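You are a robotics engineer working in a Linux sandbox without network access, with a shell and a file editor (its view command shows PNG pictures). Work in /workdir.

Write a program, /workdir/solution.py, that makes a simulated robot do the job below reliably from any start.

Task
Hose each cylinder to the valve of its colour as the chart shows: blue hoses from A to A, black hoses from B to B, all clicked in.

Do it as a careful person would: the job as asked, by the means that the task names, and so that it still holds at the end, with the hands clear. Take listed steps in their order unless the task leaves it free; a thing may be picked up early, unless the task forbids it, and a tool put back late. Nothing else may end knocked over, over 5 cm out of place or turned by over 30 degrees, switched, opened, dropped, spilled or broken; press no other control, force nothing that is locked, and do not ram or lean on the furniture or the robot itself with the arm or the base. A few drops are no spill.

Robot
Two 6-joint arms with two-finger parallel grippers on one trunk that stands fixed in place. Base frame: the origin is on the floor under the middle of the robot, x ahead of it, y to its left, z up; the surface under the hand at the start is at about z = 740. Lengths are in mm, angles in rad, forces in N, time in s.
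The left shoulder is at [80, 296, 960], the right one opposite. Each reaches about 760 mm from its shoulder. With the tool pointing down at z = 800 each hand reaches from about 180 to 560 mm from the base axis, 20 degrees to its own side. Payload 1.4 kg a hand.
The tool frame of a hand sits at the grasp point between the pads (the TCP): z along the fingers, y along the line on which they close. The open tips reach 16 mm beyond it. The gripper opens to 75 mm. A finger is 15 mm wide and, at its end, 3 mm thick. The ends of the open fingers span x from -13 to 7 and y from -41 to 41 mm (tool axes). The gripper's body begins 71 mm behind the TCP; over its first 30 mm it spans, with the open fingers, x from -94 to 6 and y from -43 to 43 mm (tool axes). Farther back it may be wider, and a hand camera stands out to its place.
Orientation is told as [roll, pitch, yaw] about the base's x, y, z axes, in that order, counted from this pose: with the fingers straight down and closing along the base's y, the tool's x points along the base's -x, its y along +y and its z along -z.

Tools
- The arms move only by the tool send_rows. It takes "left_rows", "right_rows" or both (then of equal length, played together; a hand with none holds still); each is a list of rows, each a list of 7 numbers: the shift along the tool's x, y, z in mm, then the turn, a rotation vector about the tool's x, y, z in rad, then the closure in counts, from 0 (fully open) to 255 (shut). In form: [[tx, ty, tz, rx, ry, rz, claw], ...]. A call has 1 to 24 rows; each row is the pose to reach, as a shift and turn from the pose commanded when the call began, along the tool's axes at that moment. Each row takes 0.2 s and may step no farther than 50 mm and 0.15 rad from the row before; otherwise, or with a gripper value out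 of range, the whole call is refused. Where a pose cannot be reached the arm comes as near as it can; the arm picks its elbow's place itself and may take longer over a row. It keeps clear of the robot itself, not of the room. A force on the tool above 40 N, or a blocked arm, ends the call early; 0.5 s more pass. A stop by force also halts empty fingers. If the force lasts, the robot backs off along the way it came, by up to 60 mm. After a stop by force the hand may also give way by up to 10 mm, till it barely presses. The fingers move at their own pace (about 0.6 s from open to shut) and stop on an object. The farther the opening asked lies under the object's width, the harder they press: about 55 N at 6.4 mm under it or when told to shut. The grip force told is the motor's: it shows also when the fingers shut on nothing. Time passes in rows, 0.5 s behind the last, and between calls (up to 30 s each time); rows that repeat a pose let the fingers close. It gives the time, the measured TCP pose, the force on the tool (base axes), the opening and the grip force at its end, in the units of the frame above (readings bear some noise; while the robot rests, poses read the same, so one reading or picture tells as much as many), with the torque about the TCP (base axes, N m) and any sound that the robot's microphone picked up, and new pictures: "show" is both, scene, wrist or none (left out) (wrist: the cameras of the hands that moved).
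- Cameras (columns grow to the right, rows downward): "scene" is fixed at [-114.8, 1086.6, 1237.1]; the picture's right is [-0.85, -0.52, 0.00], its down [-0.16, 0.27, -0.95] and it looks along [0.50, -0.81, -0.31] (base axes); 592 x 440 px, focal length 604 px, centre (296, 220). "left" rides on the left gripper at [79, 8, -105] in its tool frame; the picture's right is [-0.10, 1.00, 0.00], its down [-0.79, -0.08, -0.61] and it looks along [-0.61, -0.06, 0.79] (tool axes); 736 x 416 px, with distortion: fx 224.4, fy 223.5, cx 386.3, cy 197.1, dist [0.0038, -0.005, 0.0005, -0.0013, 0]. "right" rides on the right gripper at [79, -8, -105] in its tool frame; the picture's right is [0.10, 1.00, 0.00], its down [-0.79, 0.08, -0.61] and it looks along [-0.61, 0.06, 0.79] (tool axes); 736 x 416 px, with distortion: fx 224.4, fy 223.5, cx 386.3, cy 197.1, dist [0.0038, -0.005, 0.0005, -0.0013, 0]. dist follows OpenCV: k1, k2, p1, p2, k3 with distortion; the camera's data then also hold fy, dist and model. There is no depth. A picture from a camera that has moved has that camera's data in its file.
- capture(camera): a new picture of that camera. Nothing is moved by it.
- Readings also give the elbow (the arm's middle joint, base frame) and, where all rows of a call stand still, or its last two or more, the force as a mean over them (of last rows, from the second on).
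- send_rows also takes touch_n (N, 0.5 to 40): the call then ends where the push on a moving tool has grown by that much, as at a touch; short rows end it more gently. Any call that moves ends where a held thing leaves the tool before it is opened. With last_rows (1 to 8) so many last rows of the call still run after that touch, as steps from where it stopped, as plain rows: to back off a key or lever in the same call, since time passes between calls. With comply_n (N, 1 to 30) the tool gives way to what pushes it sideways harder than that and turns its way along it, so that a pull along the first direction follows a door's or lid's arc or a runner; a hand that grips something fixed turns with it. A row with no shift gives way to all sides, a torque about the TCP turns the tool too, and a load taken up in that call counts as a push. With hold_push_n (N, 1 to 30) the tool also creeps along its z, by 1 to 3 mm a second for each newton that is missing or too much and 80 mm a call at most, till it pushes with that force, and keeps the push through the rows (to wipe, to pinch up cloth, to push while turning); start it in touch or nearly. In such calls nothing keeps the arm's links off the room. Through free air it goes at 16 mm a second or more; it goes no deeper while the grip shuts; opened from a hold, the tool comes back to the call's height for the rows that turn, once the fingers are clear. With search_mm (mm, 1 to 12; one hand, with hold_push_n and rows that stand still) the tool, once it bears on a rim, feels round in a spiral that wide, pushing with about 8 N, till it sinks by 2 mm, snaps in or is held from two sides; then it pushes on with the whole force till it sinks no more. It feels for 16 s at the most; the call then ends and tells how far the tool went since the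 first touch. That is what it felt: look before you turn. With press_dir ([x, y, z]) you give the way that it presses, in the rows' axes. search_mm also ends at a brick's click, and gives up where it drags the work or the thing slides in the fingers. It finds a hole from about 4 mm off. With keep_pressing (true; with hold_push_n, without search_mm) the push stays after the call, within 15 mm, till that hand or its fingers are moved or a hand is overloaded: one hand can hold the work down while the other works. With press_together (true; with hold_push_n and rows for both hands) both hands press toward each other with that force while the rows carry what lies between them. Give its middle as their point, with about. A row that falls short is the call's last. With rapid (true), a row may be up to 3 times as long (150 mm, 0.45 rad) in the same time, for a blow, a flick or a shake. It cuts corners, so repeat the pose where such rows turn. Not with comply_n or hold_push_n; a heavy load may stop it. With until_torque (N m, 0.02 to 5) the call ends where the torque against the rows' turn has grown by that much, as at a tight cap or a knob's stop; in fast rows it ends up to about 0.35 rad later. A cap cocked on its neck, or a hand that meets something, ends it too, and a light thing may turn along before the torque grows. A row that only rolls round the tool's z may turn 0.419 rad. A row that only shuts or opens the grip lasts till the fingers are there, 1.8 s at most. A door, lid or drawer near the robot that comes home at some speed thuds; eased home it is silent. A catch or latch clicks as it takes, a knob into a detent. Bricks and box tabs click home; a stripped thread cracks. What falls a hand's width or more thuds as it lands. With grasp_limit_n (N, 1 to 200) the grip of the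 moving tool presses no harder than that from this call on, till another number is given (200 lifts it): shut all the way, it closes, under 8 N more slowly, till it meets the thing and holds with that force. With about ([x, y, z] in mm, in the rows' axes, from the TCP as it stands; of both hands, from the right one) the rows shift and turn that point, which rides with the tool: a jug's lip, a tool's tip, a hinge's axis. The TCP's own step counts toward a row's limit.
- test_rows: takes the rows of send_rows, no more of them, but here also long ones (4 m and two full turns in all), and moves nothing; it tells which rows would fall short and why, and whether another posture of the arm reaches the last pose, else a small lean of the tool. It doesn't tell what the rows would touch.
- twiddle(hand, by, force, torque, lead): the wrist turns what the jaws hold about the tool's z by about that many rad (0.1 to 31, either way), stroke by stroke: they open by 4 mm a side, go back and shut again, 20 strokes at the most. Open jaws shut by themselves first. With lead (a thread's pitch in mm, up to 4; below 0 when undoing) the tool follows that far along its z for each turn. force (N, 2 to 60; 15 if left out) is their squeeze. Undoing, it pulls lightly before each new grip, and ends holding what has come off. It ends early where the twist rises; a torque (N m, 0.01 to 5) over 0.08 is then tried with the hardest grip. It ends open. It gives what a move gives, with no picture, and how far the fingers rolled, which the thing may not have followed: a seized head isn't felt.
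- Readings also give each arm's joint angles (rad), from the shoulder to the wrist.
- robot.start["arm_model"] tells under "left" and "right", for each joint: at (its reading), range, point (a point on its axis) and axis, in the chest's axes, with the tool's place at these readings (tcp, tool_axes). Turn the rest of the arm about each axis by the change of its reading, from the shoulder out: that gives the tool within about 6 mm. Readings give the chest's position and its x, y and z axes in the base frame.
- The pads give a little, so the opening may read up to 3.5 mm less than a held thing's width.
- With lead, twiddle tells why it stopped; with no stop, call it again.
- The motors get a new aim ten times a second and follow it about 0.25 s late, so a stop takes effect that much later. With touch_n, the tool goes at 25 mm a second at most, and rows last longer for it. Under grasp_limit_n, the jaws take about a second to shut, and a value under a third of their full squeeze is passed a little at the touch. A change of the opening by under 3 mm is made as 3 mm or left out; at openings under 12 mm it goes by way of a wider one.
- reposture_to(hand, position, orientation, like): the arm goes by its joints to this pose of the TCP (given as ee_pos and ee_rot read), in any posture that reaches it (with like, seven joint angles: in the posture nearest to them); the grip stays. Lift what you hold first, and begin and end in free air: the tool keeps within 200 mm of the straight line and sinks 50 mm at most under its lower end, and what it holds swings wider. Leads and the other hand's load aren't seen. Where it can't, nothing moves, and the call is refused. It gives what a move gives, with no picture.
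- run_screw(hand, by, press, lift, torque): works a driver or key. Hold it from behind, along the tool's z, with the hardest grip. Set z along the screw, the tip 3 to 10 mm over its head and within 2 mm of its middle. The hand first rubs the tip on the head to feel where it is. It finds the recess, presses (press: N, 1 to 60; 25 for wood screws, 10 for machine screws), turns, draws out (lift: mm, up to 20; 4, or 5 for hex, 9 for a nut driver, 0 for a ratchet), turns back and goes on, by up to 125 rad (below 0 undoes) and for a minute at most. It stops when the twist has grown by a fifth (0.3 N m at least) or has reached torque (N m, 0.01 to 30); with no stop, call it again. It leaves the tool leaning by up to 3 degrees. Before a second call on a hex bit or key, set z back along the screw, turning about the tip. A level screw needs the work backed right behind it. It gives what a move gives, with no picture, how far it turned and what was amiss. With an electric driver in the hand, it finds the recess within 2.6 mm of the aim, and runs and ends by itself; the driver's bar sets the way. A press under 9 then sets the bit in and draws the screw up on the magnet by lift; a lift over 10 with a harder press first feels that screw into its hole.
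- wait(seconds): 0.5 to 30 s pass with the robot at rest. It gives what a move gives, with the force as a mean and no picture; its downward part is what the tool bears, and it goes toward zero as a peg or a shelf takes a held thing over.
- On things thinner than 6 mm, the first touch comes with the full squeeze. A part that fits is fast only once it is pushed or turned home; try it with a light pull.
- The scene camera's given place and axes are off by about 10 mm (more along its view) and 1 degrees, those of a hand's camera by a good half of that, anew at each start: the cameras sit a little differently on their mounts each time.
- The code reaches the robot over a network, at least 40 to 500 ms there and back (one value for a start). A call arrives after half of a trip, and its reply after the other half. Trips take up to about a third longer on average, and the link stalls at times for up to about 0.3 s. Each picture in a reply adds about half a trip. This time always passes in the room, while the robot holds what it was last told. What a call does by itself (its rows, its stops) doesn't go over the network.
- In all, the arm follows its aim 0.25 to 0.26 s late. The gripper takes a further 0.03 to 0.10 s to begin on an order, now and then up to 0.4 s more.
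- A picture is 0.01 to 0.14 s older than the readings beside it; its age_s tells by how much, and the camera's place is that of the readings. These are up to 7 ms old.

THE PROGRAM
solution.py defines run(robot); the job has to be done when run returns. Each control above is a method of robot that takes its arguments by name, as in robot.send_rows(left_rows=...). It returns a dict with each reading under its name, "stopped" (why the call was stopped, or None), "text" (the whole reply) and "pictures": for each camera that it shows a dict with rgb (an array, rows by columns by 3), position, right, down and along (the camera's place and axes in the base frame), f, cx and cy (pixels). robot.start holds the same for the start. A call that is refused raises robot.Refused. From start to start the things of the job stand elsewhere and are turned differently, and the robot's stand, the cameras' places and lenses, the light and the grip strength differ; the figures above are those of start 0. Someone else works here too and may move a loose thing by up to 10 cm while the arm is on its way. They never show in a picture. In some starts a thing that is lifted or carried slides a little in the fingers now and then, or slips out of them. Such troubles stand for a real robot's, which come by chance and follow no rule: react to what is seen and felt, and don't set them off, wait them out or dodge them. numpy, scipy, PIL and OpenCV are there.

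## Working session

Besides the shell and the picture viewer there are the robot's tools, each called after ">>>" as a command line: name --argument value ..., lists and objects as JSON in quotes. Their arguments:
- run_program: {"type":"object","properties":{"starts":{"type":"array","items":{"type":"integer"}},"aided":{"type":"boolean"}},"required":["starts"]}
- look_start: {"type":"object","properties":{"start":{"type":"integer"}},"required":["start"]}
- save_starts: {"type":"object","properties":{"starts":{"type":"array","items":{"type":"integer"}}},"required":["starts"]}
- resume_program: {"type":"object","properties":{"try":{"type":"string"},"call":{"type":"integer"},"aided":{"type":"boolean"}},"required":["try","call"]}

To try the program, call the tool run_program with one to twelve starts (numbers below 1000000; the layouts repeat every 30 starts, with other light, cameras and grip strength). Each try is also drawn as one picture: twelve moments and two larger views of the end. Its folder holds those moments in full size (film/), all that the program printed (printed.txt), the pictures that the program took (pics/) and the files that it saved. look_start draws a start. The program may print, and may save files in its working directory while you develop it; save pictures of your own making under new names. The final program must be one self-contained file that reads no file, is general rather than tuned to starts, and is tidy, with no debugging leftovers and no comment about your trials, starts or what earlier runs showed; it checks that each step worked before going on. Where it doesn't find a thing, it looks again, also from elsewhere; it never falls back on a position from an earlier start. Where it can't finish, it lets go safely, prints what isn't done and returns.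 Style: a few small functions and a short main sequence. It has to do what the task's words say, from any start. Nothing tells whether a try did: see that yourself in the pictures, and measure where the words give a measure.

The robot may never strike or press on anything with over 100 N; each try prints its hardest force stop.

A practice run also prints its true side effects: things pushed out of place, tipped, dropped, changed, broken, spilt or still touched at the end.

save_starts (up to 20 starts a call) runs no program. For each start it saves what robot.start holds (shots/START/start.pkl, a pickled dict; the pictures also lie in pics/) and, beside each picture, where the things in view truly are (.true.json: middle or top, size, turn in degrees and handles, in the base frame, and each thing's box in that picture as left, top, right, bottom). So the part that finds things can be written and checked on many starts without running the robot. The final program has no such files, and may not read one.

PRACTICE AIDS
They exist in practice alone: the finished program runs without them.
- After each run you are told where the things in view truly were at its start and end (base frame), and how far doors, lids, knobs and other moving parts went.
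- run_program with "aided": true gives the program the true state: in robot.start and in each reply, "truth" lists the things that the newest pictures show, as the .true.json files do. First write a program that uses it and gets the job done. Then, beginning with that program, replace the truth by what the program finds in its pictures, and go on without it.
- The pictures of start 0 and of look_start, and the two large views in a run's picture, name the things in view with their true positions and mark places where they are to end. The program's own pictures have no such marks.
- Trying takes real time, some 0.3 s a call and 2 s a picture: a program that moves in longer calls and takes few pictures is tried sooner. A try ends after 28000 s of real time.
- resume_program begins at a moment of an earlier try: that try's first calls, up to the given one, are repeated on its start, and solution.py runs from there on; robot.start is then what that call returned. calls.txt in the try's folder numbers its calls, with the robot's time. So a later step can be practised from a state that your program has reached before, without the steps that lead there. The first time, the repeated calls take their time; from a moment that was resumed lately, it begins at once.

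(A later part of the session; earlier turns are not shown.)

```bash
cd /workdir/dev; cat a_geom.py b_kin.py c_arm.py
```

```text
import re
from itertools import permutations

import cv2
import numpy as np
from scipy.spatial.transform import Rotation

UP = np.array([0.0, 0.0, 1.0])
DOWN = np.diag([-1.0, 1.0, -1.0, 1.0])


# ---------------------------------------------------------------- geometry

def unit(v):
    v = np.asarray(v, float)
    return v / np.maximum(np.linalg.norm(v, axis=-1, keepdims=True), 1e-9)


def norm(v):
    return np.linalg.norm(v, axis=-1)


def wrap(angle):
    return (angle + np.pi) % (2 * np.pi) - np.pi


def pose(R=np.eye(3), p=(0, 0, 0)):
    """Homogeneous transform(s) from rotation matrices and positions."""
    R, p = np.asarray(R, float), np.asarray(p, float)
    T = np.zeros(np.broadcast_shapes(R.shape[:-2], p.shape[:-1]) + (4, 4))
    T[..., :3, :3], T[..., :3, 3], T[..., 3, 3] = R, p, 1
    return T


def shift(*p):
    return pose(p=p if len(p) == 3 else p[0])


def turn(axis, angle):
    """Rotation(s) about the x, y or z axis (0, 1, 2)."""
    angle = np.asarray(angle, float)
    T = pose(p=np.zeros(angle.shape + (3,)))
    i, j = (axis + 1) % 3, (axis + 2) % 3
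    T[..., i, i] = T[..., j, j] = np.cos(angle)
    T[..., j, i], T[..., i, j] = np.sin(angle), -np.sin(angle)
    return T


def twist(v):
    """Transform from a shift v[:3] and a rotation vector v[3:]."""
    return pose(cv2.Rodrigues(np.array(v[3:6], float))[0], v[:3])


def untwist(T):
    return np.r_[T[:3, 3], Rotation.from_matrix(T[:3, :3]).as_rotvec()]


def inv(T):
    return np.linalg.inv(T)


def apply(T, points):
    return np.asarray(points, float) @ np.swapaxes(T[..., :3, :3], -1, -2) + (
        T[..., None, :3, 3] if T.ndim > 2 else T[:3, 3])


def aim(p, yaw=0.0, lean=0.0):
    """Tool at p, its camera behind it as seen along yaw, the fingers leaning forward by lean."""
    return shift(p) @ turn(2, yaw) @ turn(1, -np.asarray(lean)) @ DOWN


def between(A, B, step=40.0, angle=0.12):
    """Poses on the straight way from A (left out) to B."""
    d = untwist(inv(A) @ B)
    n = int(max(norm(d[:3]) / step, norm(d[3:]) / angle)) + 1
    return [A @ twist(d * k / n) for k in range(1, n + 1)]


def choices(*values):
    """All combinations of the values, as one array for each."""
    return [g.ravel() for g in np.meshgrid(*values)]


def fit(residual, x, rounds=6, soft=2.0, eps=1e-4):
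    """Robust Gauss-Newton; the residuals are in standard deviations."""
    x = np.array(x, float)
    for _ in range(rounds):
        r = residual(x)
        J = np.stack([(residual(x + eps * e) - r) / eps for e in np.eye(len(x))], 1)
        w = np.ones(len(r))
        for _ in range(4):
            d = np.linalg.lstsq(J * w[:, None], -r * w, rcond=None)[0]
            w = (1 + ((r + J @ d) / soft) ** 2) ** -0.5
        x += d
        if np.abs(J @ d).max() < 0.02:
            break
    return x


class View:
    """A picture and the pose T of its camera."""

    def __init__(self, picture, T):
        self.rgb, self.T = picture["rgb"].astype(np.float32), T
        self.K = np.array([[picture["f"], 0, picture["cx"] - 0.5],
                           [0, picture.get("fy", picture["f"]), picture["cy"] - 0.5], [0, 0, 1]])
        self.dist = np.array(picture.get("dist", np.zeros(5)), float)
        self.size = np.array(self.rgb.shape[1::-1])

    def pixel(self, c):
        """Pixels of points given in the camera's axes."""
        x, y = np.moveaxis(c[..., :2] / np.maximum(c[..., 2:], 1e-3), -1, 0)
        r2 = np.minimum(x * x + y * y, 5.0)
        k1, k2, p1, p2, k3 = self.dist
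        g = 1 + r2 * (k1 + r2 * (k2 + r2 * k3))
        u = x * g + 2 * p1 * x * y + p2 * (r2 + 2 * x * x)
        v = y * g + 2 * p2 * x * y + p1 * (r2 + 2 * y * y)
        return np.stack([u, v], -1) * np.diag(self.K)[:2] + self.K[:2, 2]

    def project(self, points, T=None):
        return self.pixel(apply(inv(self.T if T is None else T), points))

    def inside(self, px, rim=0):
        return ((px >= rim) & (px <= self.size - 1 - rim)).all(-1)

    def rays(self, px):
        n = cv2.undistortPoints(np.array(px, float).reshape(-1, 1, 2), self.K, self.dist)[:, 0]
        return unit(np.c_[n, np.ones(len(n))] @ self.T[:3, :3].T)

    def hit(self, px, z):
        d = self.rays(px)
        return self.T[:3, 3] + d * (z - self.T[2, 3]) / d[:, 2:]

    def sample(self, points, image=None):
        return sample(self.rgb if image is None else image, self.project(points))


def blur(image, sigma):
    return cv2.GaussianBlur(image, (0, 0), sigma)


def sample(image, px):
    """Bilinear values of an image at an array of pixels; zero outside it."""
    flat = np.clip(px, -9, 9999).reshape(-1, 2).astype(np.float32)
    grid = np.resize(flat, (-(-len(flat) // 1024), 1024, 2))
    out = cv2.remap(image, grid, None, cv2.INTER_LINEAR).reshape((-1,) + image.shape[2:])
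    return out[:len(flat)].reshape(px.shape[:-1] + image.shape[2:])


# ---------------------------------------------------------------- kinematics

SHOULDER_OUT, UPPER_ARM, FOREARM, WRIST = 20.0, 264.0, 252.24, 74.0
FLANGE = shift(-44.0, 0, -166.3) @ DOWN
STIFFNESS = np.array([80, 80, 80, 10, 10, 10]) * 1000.0  # of the joints, N mm per rad
LIMITS = np.array([[-2.5, 2.5], [-1.53, 2.05], [-1.5, 1.24], [-2.86, 0.2], [-1.53, 1.53], [-2.05, 2.05]])


def frames(base, q):
    """Frames at the shoulder, the elbow, the two wrist joints and the tool."""
    q = np.moveaxis(np.asarray(q, float), -1, 0)
    shoulder = shift(base) @ turn(2, q[0]) @ shift(SHOULDER_OUT, 0, 0) @ turn(1, q[1])
    elbow = shoulder @ shift(0, 0, UPPER_ARM) @ turn(1, q[2])
    wrist = elbow @ shift(FOREARM, 0, 0) @ turn(1, q[3])
    hand = wrist @ shift(0, 0, -WRIST) @ turn(0, q[4]) @ turn(2, q[5])
    return shoulder, elbow, wrist, hand, hand @ FLANGE


def joints(base, T):
    """Joint angles for tool pose(s); the farther out of reach, the more the elbow comes out beyond its limit."""
    hand = shift(-base) @ T @ inv(FLANGE)
    heading = np.arctan2(hand[..., 1, 3], hand[..., 0, 3])
    M = turn(2, -heading) @ hand
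    pitch = np.arctan2(M[..., 0, 2], M[..., 2, 2])
    r = M[..., 0, 3] - SHOULDER_OUT + WRIST * np.sin(pitch)
    z = M[..., 2, 3] + WRIST * np.cos(pitch)
    stretch = (r * r + z * z - UPPER_ARM ** 2 - FOREARM ** 2) / (2 * UPPER_ARM * FOREARM)
    bend = np.arccos(np.clip(stretch, -1, 1))
    lift = np.arctan2(r, z) - np.arctan2(FOREARM * np.sin(bend), UPPER_ARM + FOREARM * np.cos(bend))
    elbow = bend - np.pi / 2
    return np.stack([heading, lift, elbow - 2 * np.maximum(stretch - 1, 0), pitch - lift - elbow,
                     -np.arcsin(np.clip(M[..., 1, 2], -1, 1)), np.arctan2(M[..., 1, 0], M[..., 1, 1])], -1)


def shaken(q, strokes):
    """Joint angles that swing about q, less and less, and end there: that shakes the friction out."""
    return q + np.r_[np.linspace(0.010, 0.003, strokes) * (-1) ** np.arange(strokes), 0][:, None]


def slack(q):
    """How far the joint nearest to a limit is from it."""
    return np.minimum(q - LIMITS[:, 0], LIMITS[:, 1] - q).min(-1)


# Balls (x, y, z, radius) that cover an arm, in the frames of the elbow, the wrist and the tool.
ELBOW_BALLS = np.array([[115, 0, 0, 48], [185, 0, 0, 48]])
WRIST_BALLS = np.array([[0, 0, 0, 48], [0, 0, -70, 35], [36, 0, -70, 35], [73, 0, -70, 35]])
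TOOL_BALLS = np.array([[-44, 0, -166, 35], [-44, 0, -120, 38], [-75, 30, -85, 20], [-75, -30, -85, 20],
                       [-15, 30, -85, 20], [-15, -30, -85, 20], [-85, 40, -62, 8], [-85, -40, -62, 8],
                       [-20, 0, -35, 26], [0, 0, 0, 14], [45, 0, -122, 10], [90, 0, -116, 18]])
RADII = np.r_[ELBOW_BALLS, WRIST_BALLS, TOOL_BALLS][:, 3]


class Box:
    """An obstacle between two corners, which are given in the frame T."""

    def __init__(self, low, high, T=np.eye(4)):
        self.low, self.high, self.into = low, high, inv(T)

    def gap(self, points):
        c = apply(self.into, points)
        return norm(c - np.clip(c, self.low, self.high))


TRUNK = [Box([-500, -500, 700], [155, 500, 910]), Box([20, 250, 900], [125, 345, 1010]), Box([20, -345, 900], [125, -250, 1010])]


class Mishap(Exception):
    """A step did not work."""


class Arm:
    """One arm; poses are true ones, as far as the calibration knows them."""

    def __init__(self, robot, side):
        self.robot, self.side, self.other = robot, side, None
        self.sign = 1 if side == "left" else -1
        self.base = np.array(robot.start["arm_model"][side]["point"][0]) * [1, 1, 0] + robot.start["chest position"]
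        self.error = np.zeros(12)  # six joint offsets, then the camera's shift and turn on its mount
        self.claw, self.grip, self.doubts = 0, None, 0
        self.note(robot.start)
        self.command = self.read
        picture = robot.start["pictures"][side]
        axes = Rotation.from_matrix(np.transpose([picture[k] for k in ("right", "down", "along")]))
        self.mount = inv(self.read) @ pose(axes.as_matrix(), picture["position"])

    def note(self, reply):
        self.reply = reply
        axes = Rotation.from_euler("xyz", reply[self.side + "_ee_rot"]).as_matrix()
        self.read = pose(axes, reply[self.side + "_ee_pos"]) @ DOWN
        self.q = joints(self.base, self.read)
        self.width = reply[self.side + "_grip_width"]
        self.force = np.array(reply[self.side + "_wrist_force"])

    def tool_at(self, q, error=None):
        error = self.error if error is None else error
        return frames(self.base, q + error[:6])[-1]

    def eye(self, error=None):
        """The camera's pose in the tool frame."""
        return twist((self.error if error is None else error)[6:]) @ self.mount

    @property
    def tool(self):
        return self.tool_at(self.q)

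    def joints_for(self, T):
        return joints(self.base, T) - self.error[:6]

    def as_read(self, T):
        return frames(self.base, np.clip(self.joints_for(T), *LIMITS.T))[-1]

    def aims(self, T, tip, force):
        """What the soft joints have to be told so that they hold pose(s) T while the tip exerts a force."""
        q = self.joints_for(T)
        work = (self.tool_at(q[..., None, :] + 1e-4 * np.eye(7, 6)) @ tip)[..., :3, 3] @ force
        return q + (work[..., :6] - work[..., 6:]) / 1e-4 / STIFFNESS

    def heading(self, p):
        return np.arctan2(p[1] - self.base[1], p[0] - self.base[0])

    def balls(self, T):
        elbow, wrist = frames(self.base, np.clip(joints(self.base, T), *LIMITS.T))[1:3]
        return np.concatenate([apply(elbow, ELBOW_BALLS[:, :3]), apply(wrist, WRIST_BALLS[:, :3]), apply(T, TOOL_BALLS[:, :3])], -2)

    def room(self, T, boxes=(), other=None):
        """Millimetres left at pose(s) T to the other arm, the trunk and the boxes; a joint limit counts alike."""
        mine, theirs = self.balls(T), self.other.balls(self.other.tool if other is None else other)
        gaps = [(norm(mine[..., None, :] - theirs) - RADII).min(-1)]
        gaps += [box.gap(mine) for box in (*TRUNK, *boxes)]
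        return np.minimum((np.min(gaps, 0) - RADII).min(-1), 200 * slack(self.joints_for(T)))

    def view(self):
        return View(self.robot.capture(camera=self.side)["pictures"][self.side], self.tool @ self.eye())

    def line(self, *goals, step=40.0, angle=0.12):
        poses = [self.command]
        for T in goals:
            poses += between(poses[-1], self.as_read(T), step, angle)
        return poses[1:] + poses[-1:]

    def move(self, *goals, step=40.0):
        """Straight moves through the goals."""
        drive({self: self.line(*goals, step=step)})

    def arc(self, stops):
        """Poses through the stops along which all joints turn evenly."""
        q = np.clip(self.joints_for(np.array(stops)), *LIMITS.T)
        return self.tool_at(np.concatenate([np.linspace(a, b, int(abs(b - a).max() * 150) + 2) for a, b in zip(q, q[1:])]))

    def recall(self):
        """A stop leaves the commanded pose in doubt; in free air, with the friction shaken out, it is what the arm reads."""
        drive({self: [*frames(self.base, shaken(joints(self.base, self.command), 6))[-1], self.command]})
        dbg('  recall', self.side, untwist(inv(self.command) @ self.read) * [1, 1, 1, 57, 57, 57])
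        self.command, self.doubts = self.read, self.doubts - 1

    def travel(self, goal, boxes, step=35.0):
        """Goes to a far pose, over the top where the direct way has too little room."""
        if self.doubts:
            self.recall()
        start, best = self.tool, None
        enough = min(25, *self.room(np.array([start, goal]), boxes) - 3)
        for a, b in ((0, 0), (50, 0), (0, 50), (50, 50), (110, 50), (50, 110), (110, 110), (170, 110), (110, 170)):
            path = self.arc([start, shift(0, 0, a) @ start, shift(0, 0, b) @ goal, goal])
            room = min(self.room(path[::4], boxes).min(), enough)
            if best is None or room > best[0]:
                best = room, path
        if best[0] < enough: dbg('TIGHT travel', self.side, best[0], enough)
        poses = [self.command]
        for T in self.as_read(best[1]):
            d = untwist(inv(poses[-1]) @ T)
            if norm(d[:3]) > step or norm(d[3:]) > step / 300:
                poses.append(T)
        drive({self: poses[1:] + [self.as_read(goal)] * 2})

    def best_of(self, poses, cost, boxes, least=10):
        """Index of the cheapest pose that has room, or None; each row of poses has to have room as a whole."""
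        room = self.room(poses, boxes).reshape(len(poses), -1).min(1)
        cost = np.where(room > least, cost - np.minimum(room, least + 25), np.inf)
        return cost.argmin() if np.isfinite(cost.min()) else None

    def near(self, T, boxes, least=15):
        """The pose nearest to T that has room."""
        x, y, z, lean, roll = choices(*[(0, -30, 30, -60, 60, -100, 100)] * 2, (0, -25, 25, -50, 50), (0, -0.2, 0.2), (0, -0.2, 0.2))
        poses = shift(np.c_[x, y, z]) @ T @ turn(1, lean) @ turn(0, roll)
        best = self.best_of(poses, 2 * norm(np.c_[x, y, z, 200 * lean, 250 * roll]), boxes, least)
        if best is None:
            raise Mishap("the " + self.side + " hand has no room where it has to go")
        return poses[best]

    def settle(self, goal, within=0.7, tries=4):
        """Takes out what the soft joints leave between the goal and the tool."""
        for _ in range(tries):
            miss = untwist(inv(self.tool) @ goal)
            if norm(miss[:3]) < within and norm(miss[3:]) < 0.02:
                break
            target = self.command @ twist(miss)
            drive({self: [target] * 2})

    def creep(self, goal):
        """Goes in short steps; where something holds the hand back, it gives way again. Tells whether it got there."""
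        steps = len(between(self.command, self.as_read(goal), 13, 0.13))
        way = np.linspace(joints(self.base, self.command), joints(self.base, self.as_read(goal)), steps + 1)
        poses = frames(self.base, way)[-1]
        lags = [] #dbg
        for last, T in zip(poses, poses[1:]):
            drive({self: [T]})
            lags.append(round(norm((self.read - T)[:3, 3]))) #dbg
            if norm((self.read - T)[:3, 3]) > 20:
                drive({self: [last]})
                dbg('  held', self.side, lags)
                return False
        if max(lags) > 11: dbg('  crept', self.side, lags)
        return True

    def open(self, width):
        self.claw = int(np.clip(round(255 * (1 - width / 75)), 0, 255))
        drive({self: [self.command] * 2})


def drive(plan, pressing=False):
    """Plays each arm's poses, as the readings count them."""
    plan = {arm: [T for A, B in zip([arm.command, *poses], poses) for T in between(A, B, 48, 0.145)]
            for arm, poses in plan.items()}
    length, arm = max(map(len, plan.values())), next(iter(plan))
    robot, both = arm.robot, (arm, arm.other)
    for start in range(0, length, 24):
        part = {arm: [poses[k * len(poses) // length] for k in range(start, min(start + 24, length))]
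                for arm, poses in plan.items()}
        rows = {arm.side + "_rows": [[*map(float, untwist(inv(arm.command) @ T)), arm.claw] for T in poses]
                for arm, poses in part.items()}
        try:
            reply = robot.send_rows(**rows)
        except robot.Refused as refusal:
            raise Mishap("a move was refused: " + str(refusal))
        cut = reply["stopped"] or "out of reach" in reply["text"]
        for arm in both:
            arm.note(reply)
            if arm in part or reply["stopped"]:
                arm.command, arm.doubts = (arm.read, 2) if cut else (part[arm][-1], arm.doubts)
        for arm in both:
            if arm.grip and arm.width < 9:
                arm.grip = None
                raise Mishap("a plug slipped out of the " + arm.side + " hand")
        if reply["stopped"] and not pressing:
            raise Mishap("a move was stopped: " + reply["stopped"])
        if cut:
            return


def make_arms(robot):
    left, right = Arm(robot, "left"), Arm(robot, "right")
    left.other, right.other = right, left
    return left, right
```

```bash
cd /workdir/dev; cat h_insert.py i_main.py
```

```text
# ---------------------------------------------------------------- plugging in

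GRIPPER = np.array([[[-94, -43, -190], [6, 43, -58]], [[-45, -18, -58], [7, 18, 16]], [[6, -15, -135], [105, 15, -100]]])
BLOCKS = np.array([[x, 20, 16, 165] for x in (-56, 0, 56)])  # middles and half sizes of the rows on the plate
# Where a plug may come down, counted from its port, so that the hand then pushes fitted hoses aside rather than down.
DESCENTS = np.array([[0, 0, 0], [-45, 0, 0], [-30, 30, 0], [-30, -30, 0], [0, 32, 0], [0, -32, 0]])


def at_port(port, yaw):
    return shift(PORTS[port]) @ turn(2, yaw)


def holding_at(grip, tilt, offset):
    """The tool's pose (port frame) that has the plug's tip at an offset, the plug tilted with its top forward."""
    T = aim([0, 0, 0], 0, grip.slant - tilt)
    return shift(offset - (T @ grip.plug)[..., :3, 3]) @ T


class Plugging:
    """An arm that brings its plug to a port; offsets count from the port, with x pointing away from the hand."""

    def __init__(self, arm, plate, port, yaw, lean, *descent):
        self.arm, self.port, self.on_plate, self.descent = arm, port, at_port(port, yaw), np.array(descent)
        self.frame, self.tilt, self.upright = plate.T @ self.on_plate, arm.grip.slant - lean, 0.02
        self.lead, self.landed, self.clicked = np.zeros(6), 0.0, False

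    @property
    def plug(self):
        return self.arm.tool @ self.arm.grip.plug

    @property
    def tip(self):
        return (inv(self.frame) @ self.plug)[:3, 3]

    @property
    def sunk(self):
        """How far the tip is below where it touched down."""
        return self.landed - self.plug[2, 3]

    def pose(self, tilt, offset):
        return self.frame @ holding_at(self.arm.grip, tilt, offset)

    def aims(self, tilt, offset, force=(0, 0, 0)):
        return self.arm.aims(self.pose(tilt, offset), self.arm.grip.plug, self.frame[:3, :3] @ force) + self.lead

    def play(self, aims):
        drive({self.arm: list(frames(self.arm.base, np.array(aims))[-1])}, pressing=True)
        text = self.arm.reply["text"]
        self.clicked = (self.clicked or "snap" in text) and not re.search(r"\bpop\b", text)

    def ease(self, goal, rows=3, shake=0):
        """Goes to these aims, and shakes the joints there with so many strokes."""
        start = joints(self.arm.base, self.arm.command)
        rows = max(rows, int(norm(goal - start) / 0.06) + 1)
        self.play([*np.linspace(start, goal, rows + 1)[1:], *shaken(goal, shake)])

    def look(self):
        """Corrects where the port is taken to be, and the plug in the fingers."""
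        view = self.arm.view()
        self.arm.grip.check(self.arm, view)
        T = self.on_plate @ inv(self.frame) @ view.T
        for reach in (8.0, 3.0):
            ports, pixels = trace_ports(view, T, reach, half_hidden=self.port)
            if len(ports):
                T = camera_from_ports(view, T, ports, pixels, 2, 0.015)
        self.frame = view.T @ inv(T) @ self.on_plate
        self.ports=ports; keep('hover', side=self.arm.side, frame=self.frame, T=view.T, plug=self.plug) #dbg

    def land(self, aside):
        """Sets the tilted nipple down beyond the hole; the joints get a lead against hoses that push the hand off."""
        over, log = np.array([11, aside, 7]), []
        for _ in range(4):
            self.ease(self.aims(self.tilt, over), 2, 2)
            self.look()
            log.append(self.tip.round(1)) #dbg
            if norm(self.tip - over) < 4.5:
                break
            self.lead = np.clip(self.lead + 0.8 * (self.aims(self.tilt, over) - self.lead - self.arm.q), -0.2, 0.2)
        self.ease(self.aims(self.tilt, over * [1, 1, 0], -UP))
        self.ease(self.aims(self.tilt, over * [1, 1, 0], -4 * UP), 2)
        self.look()
        self.landed = self.plug[2, 3]
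        dbg('land', self.arm.side, *log, self.lead.round(2), self.arm.grip.quality, self.arm.width, len(self.ports), '' if self.port in self.ports else 'PORT NOT SEEN')

    def seat(self, aside):
        """Draws the nipple back over the port till it drops in, and rights it there; tells whether it sank."""
        self.land(aside)
        top, pull, sideways, stalls = self.tip[2], 3.0, 0.0, 0
        hole = np.clip(-2.4 * (top + 0.85), -4, 4)  # the height of the landing tells the error along the line of sight
        log = ['hole %.1f' % hole, str(self.tip.round(1))] #dbg
        while pull < 10 and len(log) < 24:
            last = self.tip
            way = unit([-max(last[0] - hole, 3), 1.2 * (aside - last[1]), 0])
            self.ease(self.aims(self.tilt, last + 1.5 * way, pull * way + [0, sideways, -4]), 1)
            self.look()
            left, moved = self.tip[0] - hole, (self.tip - last) @ way
            log.append('%.1f:%s%s' % (pull, self.tip.round(1), '' if self.port in self.ports else '?')) #dbg
            stalls = stalls + 1 if moved < 0.5 else 0
            pull += 0.5 * (moved < 1.5)
            sideways += 0.25 * np.clip(aside - self.tip[1], -2, 2) * (moved < 1.5)
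            if left < -6 or stalls and left < 4.5 and self.tip[2] < top - 0.7 or stalls > 1 and left < 2.5 and pull > 4.2:
                break
        if -6 < left < 5:
            self.ease(self.aims(self.upright, self.tip - 2 * UP, -8 * UP), 5, 4)
        dbg('drag', self.arm.side, round(np.degrees(self.arm.grip.slant)), *log, 'side %.1f upright %.1f' % (sideways, self.sunk))
        return self.sunk > 2.5

    def find_hole(self):
        for aside in (0, 0, 1.2, -1.2):
            if self.seat(aside):
                return True
            self.lift()
        return False

    def pulse(self, tilt, peak):
        """Pushes the seated plug, as hard as the arm's aims have room for."""
        pushes = np.array([12, 16, 19, 22, peak - 1, peak, 20, 14, 8])
        aims = np.array([self.aims(tilt, self.tip - 2 * UP, -push * UP) for push in pushes])
        self.play(aims[(self.arm.room(self.arm.tool_at(aims)) > -2) | (pushes < 15)])
        return pushes[self.arm.room(self.arm.tool_at(aims)) > -2].max(initial=0) #dbg

    def snap(self):
        """Pushes till it clicks; the plug latches only when quite upright, so the tilt follows the way that it sinks."""
        depths, step = {}, 0
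        while len(depths) < 4 and not self.clicked and (len(depths) < 2 or max(depths.values()) > 4):
            tilt = self.upright + 0.055 * step
            if depths:
                self.ease(self.aims(tilt, self.tip - UP, -8 * UP), 2, 2)
            tip = self.tip #dbg
            peak = self.pulse(tilt, 25 + len(depths))
            depths[step] = self.sunk
            dbg('pulse', self.arm.side, round(np.degrees(tilt), 1), peak, tip.round(1), self.tip.round(1), 'sunk %.1f' % self.sunk, self.clicked)
            best = max(depths, key=depths.get)
            step = min((s for s in range(-4, 5) if s not in depths), key=lambda s: abs(s - best))
        self.upright = np.clip(self.upright + 0.03 * max(depths, key=depths.get, default=0), -0.05, 0.09)
        return self.clicked

    def push_home(self):
        """Tells whether the seated plug clicked in; between the rounds it is lifted out and seated anew."""
        for k in range(3):
            if k:
                self.lift()
            if (k == 0 or self.find_hole()) and self.snap():
                self.unload()
                break
        return self.clicked

    def unload(self):
        self.ease(self.aims(self.arm.grip.slant - np.arccos(-self.arm.tool[2, 2]), self.tip + 3 * UP))

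    def lift(self):
        self.unload()
        for pull in range(6, 22, 2):
            if self.clicked:
                self.play([self.aims(self.upright, self.tip, pull * UP)])
        self.ease(self.aims(0.1, self.tip * [1, 1, 0] + 16 * UP), 3, 2)


def bending(poses, points, sinking):
    """How sharply a hose has to give way to the gripper in each row of poses, whichever way it does so best."""
    c = apply(inv(poses), points)[..., None, :]
    low, high = c - GRIPPER[:, 0] + 4, GRIPPER[:, 1] + 4 - c
    hit = row, step, point, _ = np.nonzero((np.minimum(low, high) > 0).all(-1))
    T, harms = poses[row, step], np.zeros((5, len(poses)))
    ahead = unit(T[:, :3, 2] * [1, 1, 0])
    trapped = sinking & (((points[point] - T[:, :3, 3]) * ahead).sum(-1) < 10)
    for harm, angle in zip(harms, np.radians([-90, -45, 0, 45, 90])):
        way = np.einsum("ni,nij->nj", apply(turn(2, angle), ahead), T[:, :3, :3])
        escape = (np.where(way > 0, high[hit], low[hit]) / (abs(way) + 1e-6)).min(-1)
        ease = np.where(trapped, 1 + np.cos(angle), 1 - np.cos(angle) / 2)
        np.maximum.at(harm, row, escape * ease * (100 / points[point, 2]) ** 1.5)
    return harms.min(0)


def stances(arm, plate, port, other_port, hoses):
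    """Yaws, leans and descents for a hand at a port, and what speaks against each: alone, and with each hose in place."""
    swerve, lean, k = choices(np.radians(np.arange(-40, 111, 5)), np.radians([38, 42]), range(len(DESCENTS)))
    yaw, tilt, descent = arm.sign * (swerve - np.pi / 2), TAKE_SLANT - lean, DESCENTS[k]
    grip = Grip(inv(grasp(np.eye(4), TAKE_SLANT, TAKE_DEPTH)), 0)
    ways = [holding_at(grip, 0 * tilt, [0, 0, -10]), holding_at(grip, tilt, [12, 0, 0])]
    ways += [holding_at(grip, tilt * (170 - z) / 156, descent + z * UP) for z in range(14, 171, 26)]
    poses = at_port(port, yaw)[:, None] @ np.stack(ways, 1)
    other = plate.T @ at_port(other_port, arm.sign * np.pi / 2) @ ways[1][0]
    room = arm.room(plate.T @ poses, plate.solid[2:], other)
    pushing = arm.room(arm.tool_at(arm.aims(plate.T @ poses[:, 0], grip.plug, -22 * UP)), (), other)
    camera = apply(poses[:, 0], [[90, 0, -116]])
    over_block = (abs(camera[..., :2] - BLOCKS[:, :2]) < BLOCKS[:, 2:] + 16).all(-1).any(-1)
    tight = np.maximum([20 - room[:, :3].min(1), 1 - room.min(1) / 5, 4 * (2 - pushing)], 0)
    alone = 3000 * over_block + 2 * (tight ** 2).sum(0) + 60 * swerve ** 2 + 1500 * (tilt.max() - tilt) + norm(descent)
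    return np.c_[yaw, lean, descent], alone, {
        hose: bending(poses[:, :2], arch(hose), False) ** 2
        + np.mean([bending(poses[:, 2:], arch(hose, sway), True) ** 2 for sway in (-35, 0, 35)], 0) for hose in hoses}


def plan(plate, hoses):
    """Orders the hoses, each with a stance for both hands, so that the hands keep clear of those plugged before."""
    ends = {port: stances(arm, plate, port, other, hoses) for hose in hoses for arm, port, other in zip(plate.arms, hose, hose[::-1])}

    def best(port, before):
        stance, alone, with_hose = ends[port]
        cost = alone + sum(with_hose[hose] for hose in before)
        return cost.min(), *stance[cost.argmin()]

    def steps(order):
        return np.array([[best(port, order[:k]) for port in hose] for k, hose in enumerate(order)])
    order = min(permutations(hoses), key=lambda order: (steps(order)[..., 0] ** 2).sum())
    dbg('plan', *['%d,%d '%h+'/'.join('%d@%d%s%s'%(c,round(np.degrees(y)),'*'*int(t>0.7),'[%d,%d]'%(u,v) if u or v else '') for c,y,t,u,v,_ in x)+' |' for h,x in zip(order,steps(order))])
    return list(zip(order, steps(order)[..., 1:]))


def raised(T, z):
    return shift(max(0, z - T[2, 3]) * UP) @ T


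def withdraw(arm, plate):
    """Takes a hand up out of the hoses; where one holds it back, it tips forward till that hose slides off."""
    edge, lean = arm.tool @ shift(-94, 0, -85), np.arccos(-arm.tool[2, 2])
    back = -unit(edge[:3, 2] * [1, 1, 0])
    for pitch, away, aside in ((0.2, 5, 0), (lean / 2, 30, 0), (lean, 45, 0), *((lean + 0.4, 45, y) for y in (0, 50, -50))):
        low = shift(away * back + (6 + away / 2) * UP) @ edge @ turn(1, pitch) @ shift(94, aside, 85)
        arm.creep(low)
        if arm.creep(arm.near(raised(low, plate.place[2] + 180), plate.solid)):
            return
        dbg('withdraw', arm.side, '%d/%d' % (np.degrees(pitch), aside))
        arm.other.view(); arm.view() #dbg
    raise Mishap("the " + arm.side + " hand is caught in a hose")


def failing_end(ends):
    """Seats both plugs and then pushes both home; tells the end at which that fails, if any."""
    try:
        return next((end for step in (Plugging.find_hole, Plugging.push_home) for end in ends if not step(end)), None)
    except Mishap:
        dbg('MISHAP a plug slipped out')
        return min(ends, key=lambda end: bool(end.arm.grip))


def plug_in(plate, hose, stances):
    """Brings both held plugs to their ports and clicks them in; failing that, one hand keeps the hose."""
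    ends = [Plugging(arm, plate, port, *stance) for arm, port, stance in zip(plate.arms, hose, stances)]
    height = 170 if plate.hoses else 50
    front = [shift(0, end.arm.sign * 15, 0) @ raised(end.arm.tool, plate.place[2] + height + 20) for end in ends]
    for poses in front, [end.pose(0, end.descent + height * UP) for end in ends]:
        drive({end.arm: end.arm.line(T, step=25, angle=0.08) for end, T in zip(ends, poses)})
    keep('top', st=state(plate)) #dbg
    for arm in plate.arms:
        arm.grip.check(arm, arm.view())
    dbg('top', *[a.grip.quality for a in plate.arms])
    drive({end.arm: end.arm.line(end.pose(end.tilt, end.descent + [5, 0, 16]), step=20, angle=0.08) for end in ends})
    keep('over', st=state(plate)) #dbg
    failed = failing_end(sorted(ends, key=lambda end: end.arm.grip.plug[2, 3]))
    if not failed:
        plate.hoses.append(hose)
    for end in ends:
        if failed and end.arm.grip:
            end.lift()
    for end in [failed] if failed else ends:
        end.arm.grip = None
        end.arm.open(28)
    keep('open', st=state(plate)) #dbg
    for arm in sorted(plate.arms[::1 if PORT_IS_A[hose[0]] else -1], key=lambda arm: bool(arm.grip)):
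        withdraw(arm, plate)
    if failed:
        raise Mishap("a plug did not go into its port")


# ---------------------------------------------------------------- the job

def attempt(step, *arguments):
    """Runs a step that may fail; tells the mishap, if there was one."""
    try:
        step(*arguments)
    except Mishap as mishap:
        pass  # print
        dbg('MISHAP', mishap)
        return mishap
    return None


def rise(arm, plate):
    """Lifts a hand clear of the hoses; it keeps a plug that it holds well, and nothing else."""
    if not arm.grip and arm.claw > 200:
        arm.open(25)
    z = plate.place[2] + (250 if arm.grip and arm.tool[0, 3] > plate.place[0] - 80 else 170)
    if arm.tool[2, 3] < z - 30:
        arm.move(arm.near(raised(arm.tool, z), plate.solid, 0), step=25)


def regrip(holder, plate, colour, misses):
    """Gets the free plug into the other hand; where that keeps failing, the hose is laid down to be picked anew."""
    park(holder.other, plate)
    if misses > 3:
        return put_down(holder, plate)
    take(holder.other, plate, colour, stand(holder, plate))


def connect(plate, hose, stances):
    """Fits one hose, going on from whatever the hands hold after a mishap."""
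    colour, tried, misses, searches = colour_of(hose), [], 0, 0
    for _ in range(30):
        holders = [arm for arm in plate.arms if arm.grip]
        misses = misses + 1 if len(holders) == 1 else 0
        keep('step', st=state(plate)); dbg('STEP', hose, colour, [a.side for a in holders]) #dbg
        if len(holders) == 2:
            mishap = attempt(plug_in, plate, hose, stances)
        elif holders:
            mishap = attempt(regrip, holders[0], plate, colour, misses)
        else:
            mishap = attempt(fetch, plate, colour, tried)
        for arm in plate.arms if mishap else ():
            attempt(rise, arm, plate)
        searches += isinstance(mishap, NoHose)
        if hose in plate.hoses or searches > 1:
            return
        if robot_time() > TLIMIT: raise TimeoutError #dbg
    for arm in plate.arms:
        if arm.grip and (arm.other.grip or attempt(put_down, arm, plate)):
            attempt(let_go, arm)


def colour_of(hose):
    return "blue" if PORT_IS_A[hose[0]] else "black"


def open_ports(plate):
    """The ports that a last look from both sides shows empty."""
    empty = set()
    for arm in plate.arms:
        attempt(park, arm.other, plate)
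        T = aim(apply(plate.T, [0, arm.sign * 150, 200]), -arm.sign * np.pi / 2, 0.2)
        attempt(lambda: arm.travel(arm.near(T, plate.boxes), plate.boxes))
        view = arm.view()
        empty.update(trace_ports(view, inv(plate.T) @ view.T, 6.0)[0])
    return empty


def run(robot):
    try:
        plate = learn_plate(make_arms(robot))
        steps = plan(plate, plate.wanted())
    except Mishap as mishap:
        print("Not done: no hose is fitted, as", mishap)
        return
    keep('cal', st=state(plate)); dbg('plate', plate.place, plate.rms, len(plate.sightings)) #dbg
    finish(plate, steps)


def finish(plate, steps):
    for hose, stances in steps:
        connect(plate, hose, stances)
        dbg('DONE', hose, hose in plate.hoses)
    empty = open_ports(plate)
    dbg('NOTE empty', *empty)
    for arm in plate.arms:
        attempt(park, arm, plate)
    for hose, _ in steps:
        if hose not in plate.hoses or empty.intersection(hose):
            print("Not done: the", colour_of(hose), "hose of the", ("near", "middle", "far")[hose[0] // 4], "valve")
```

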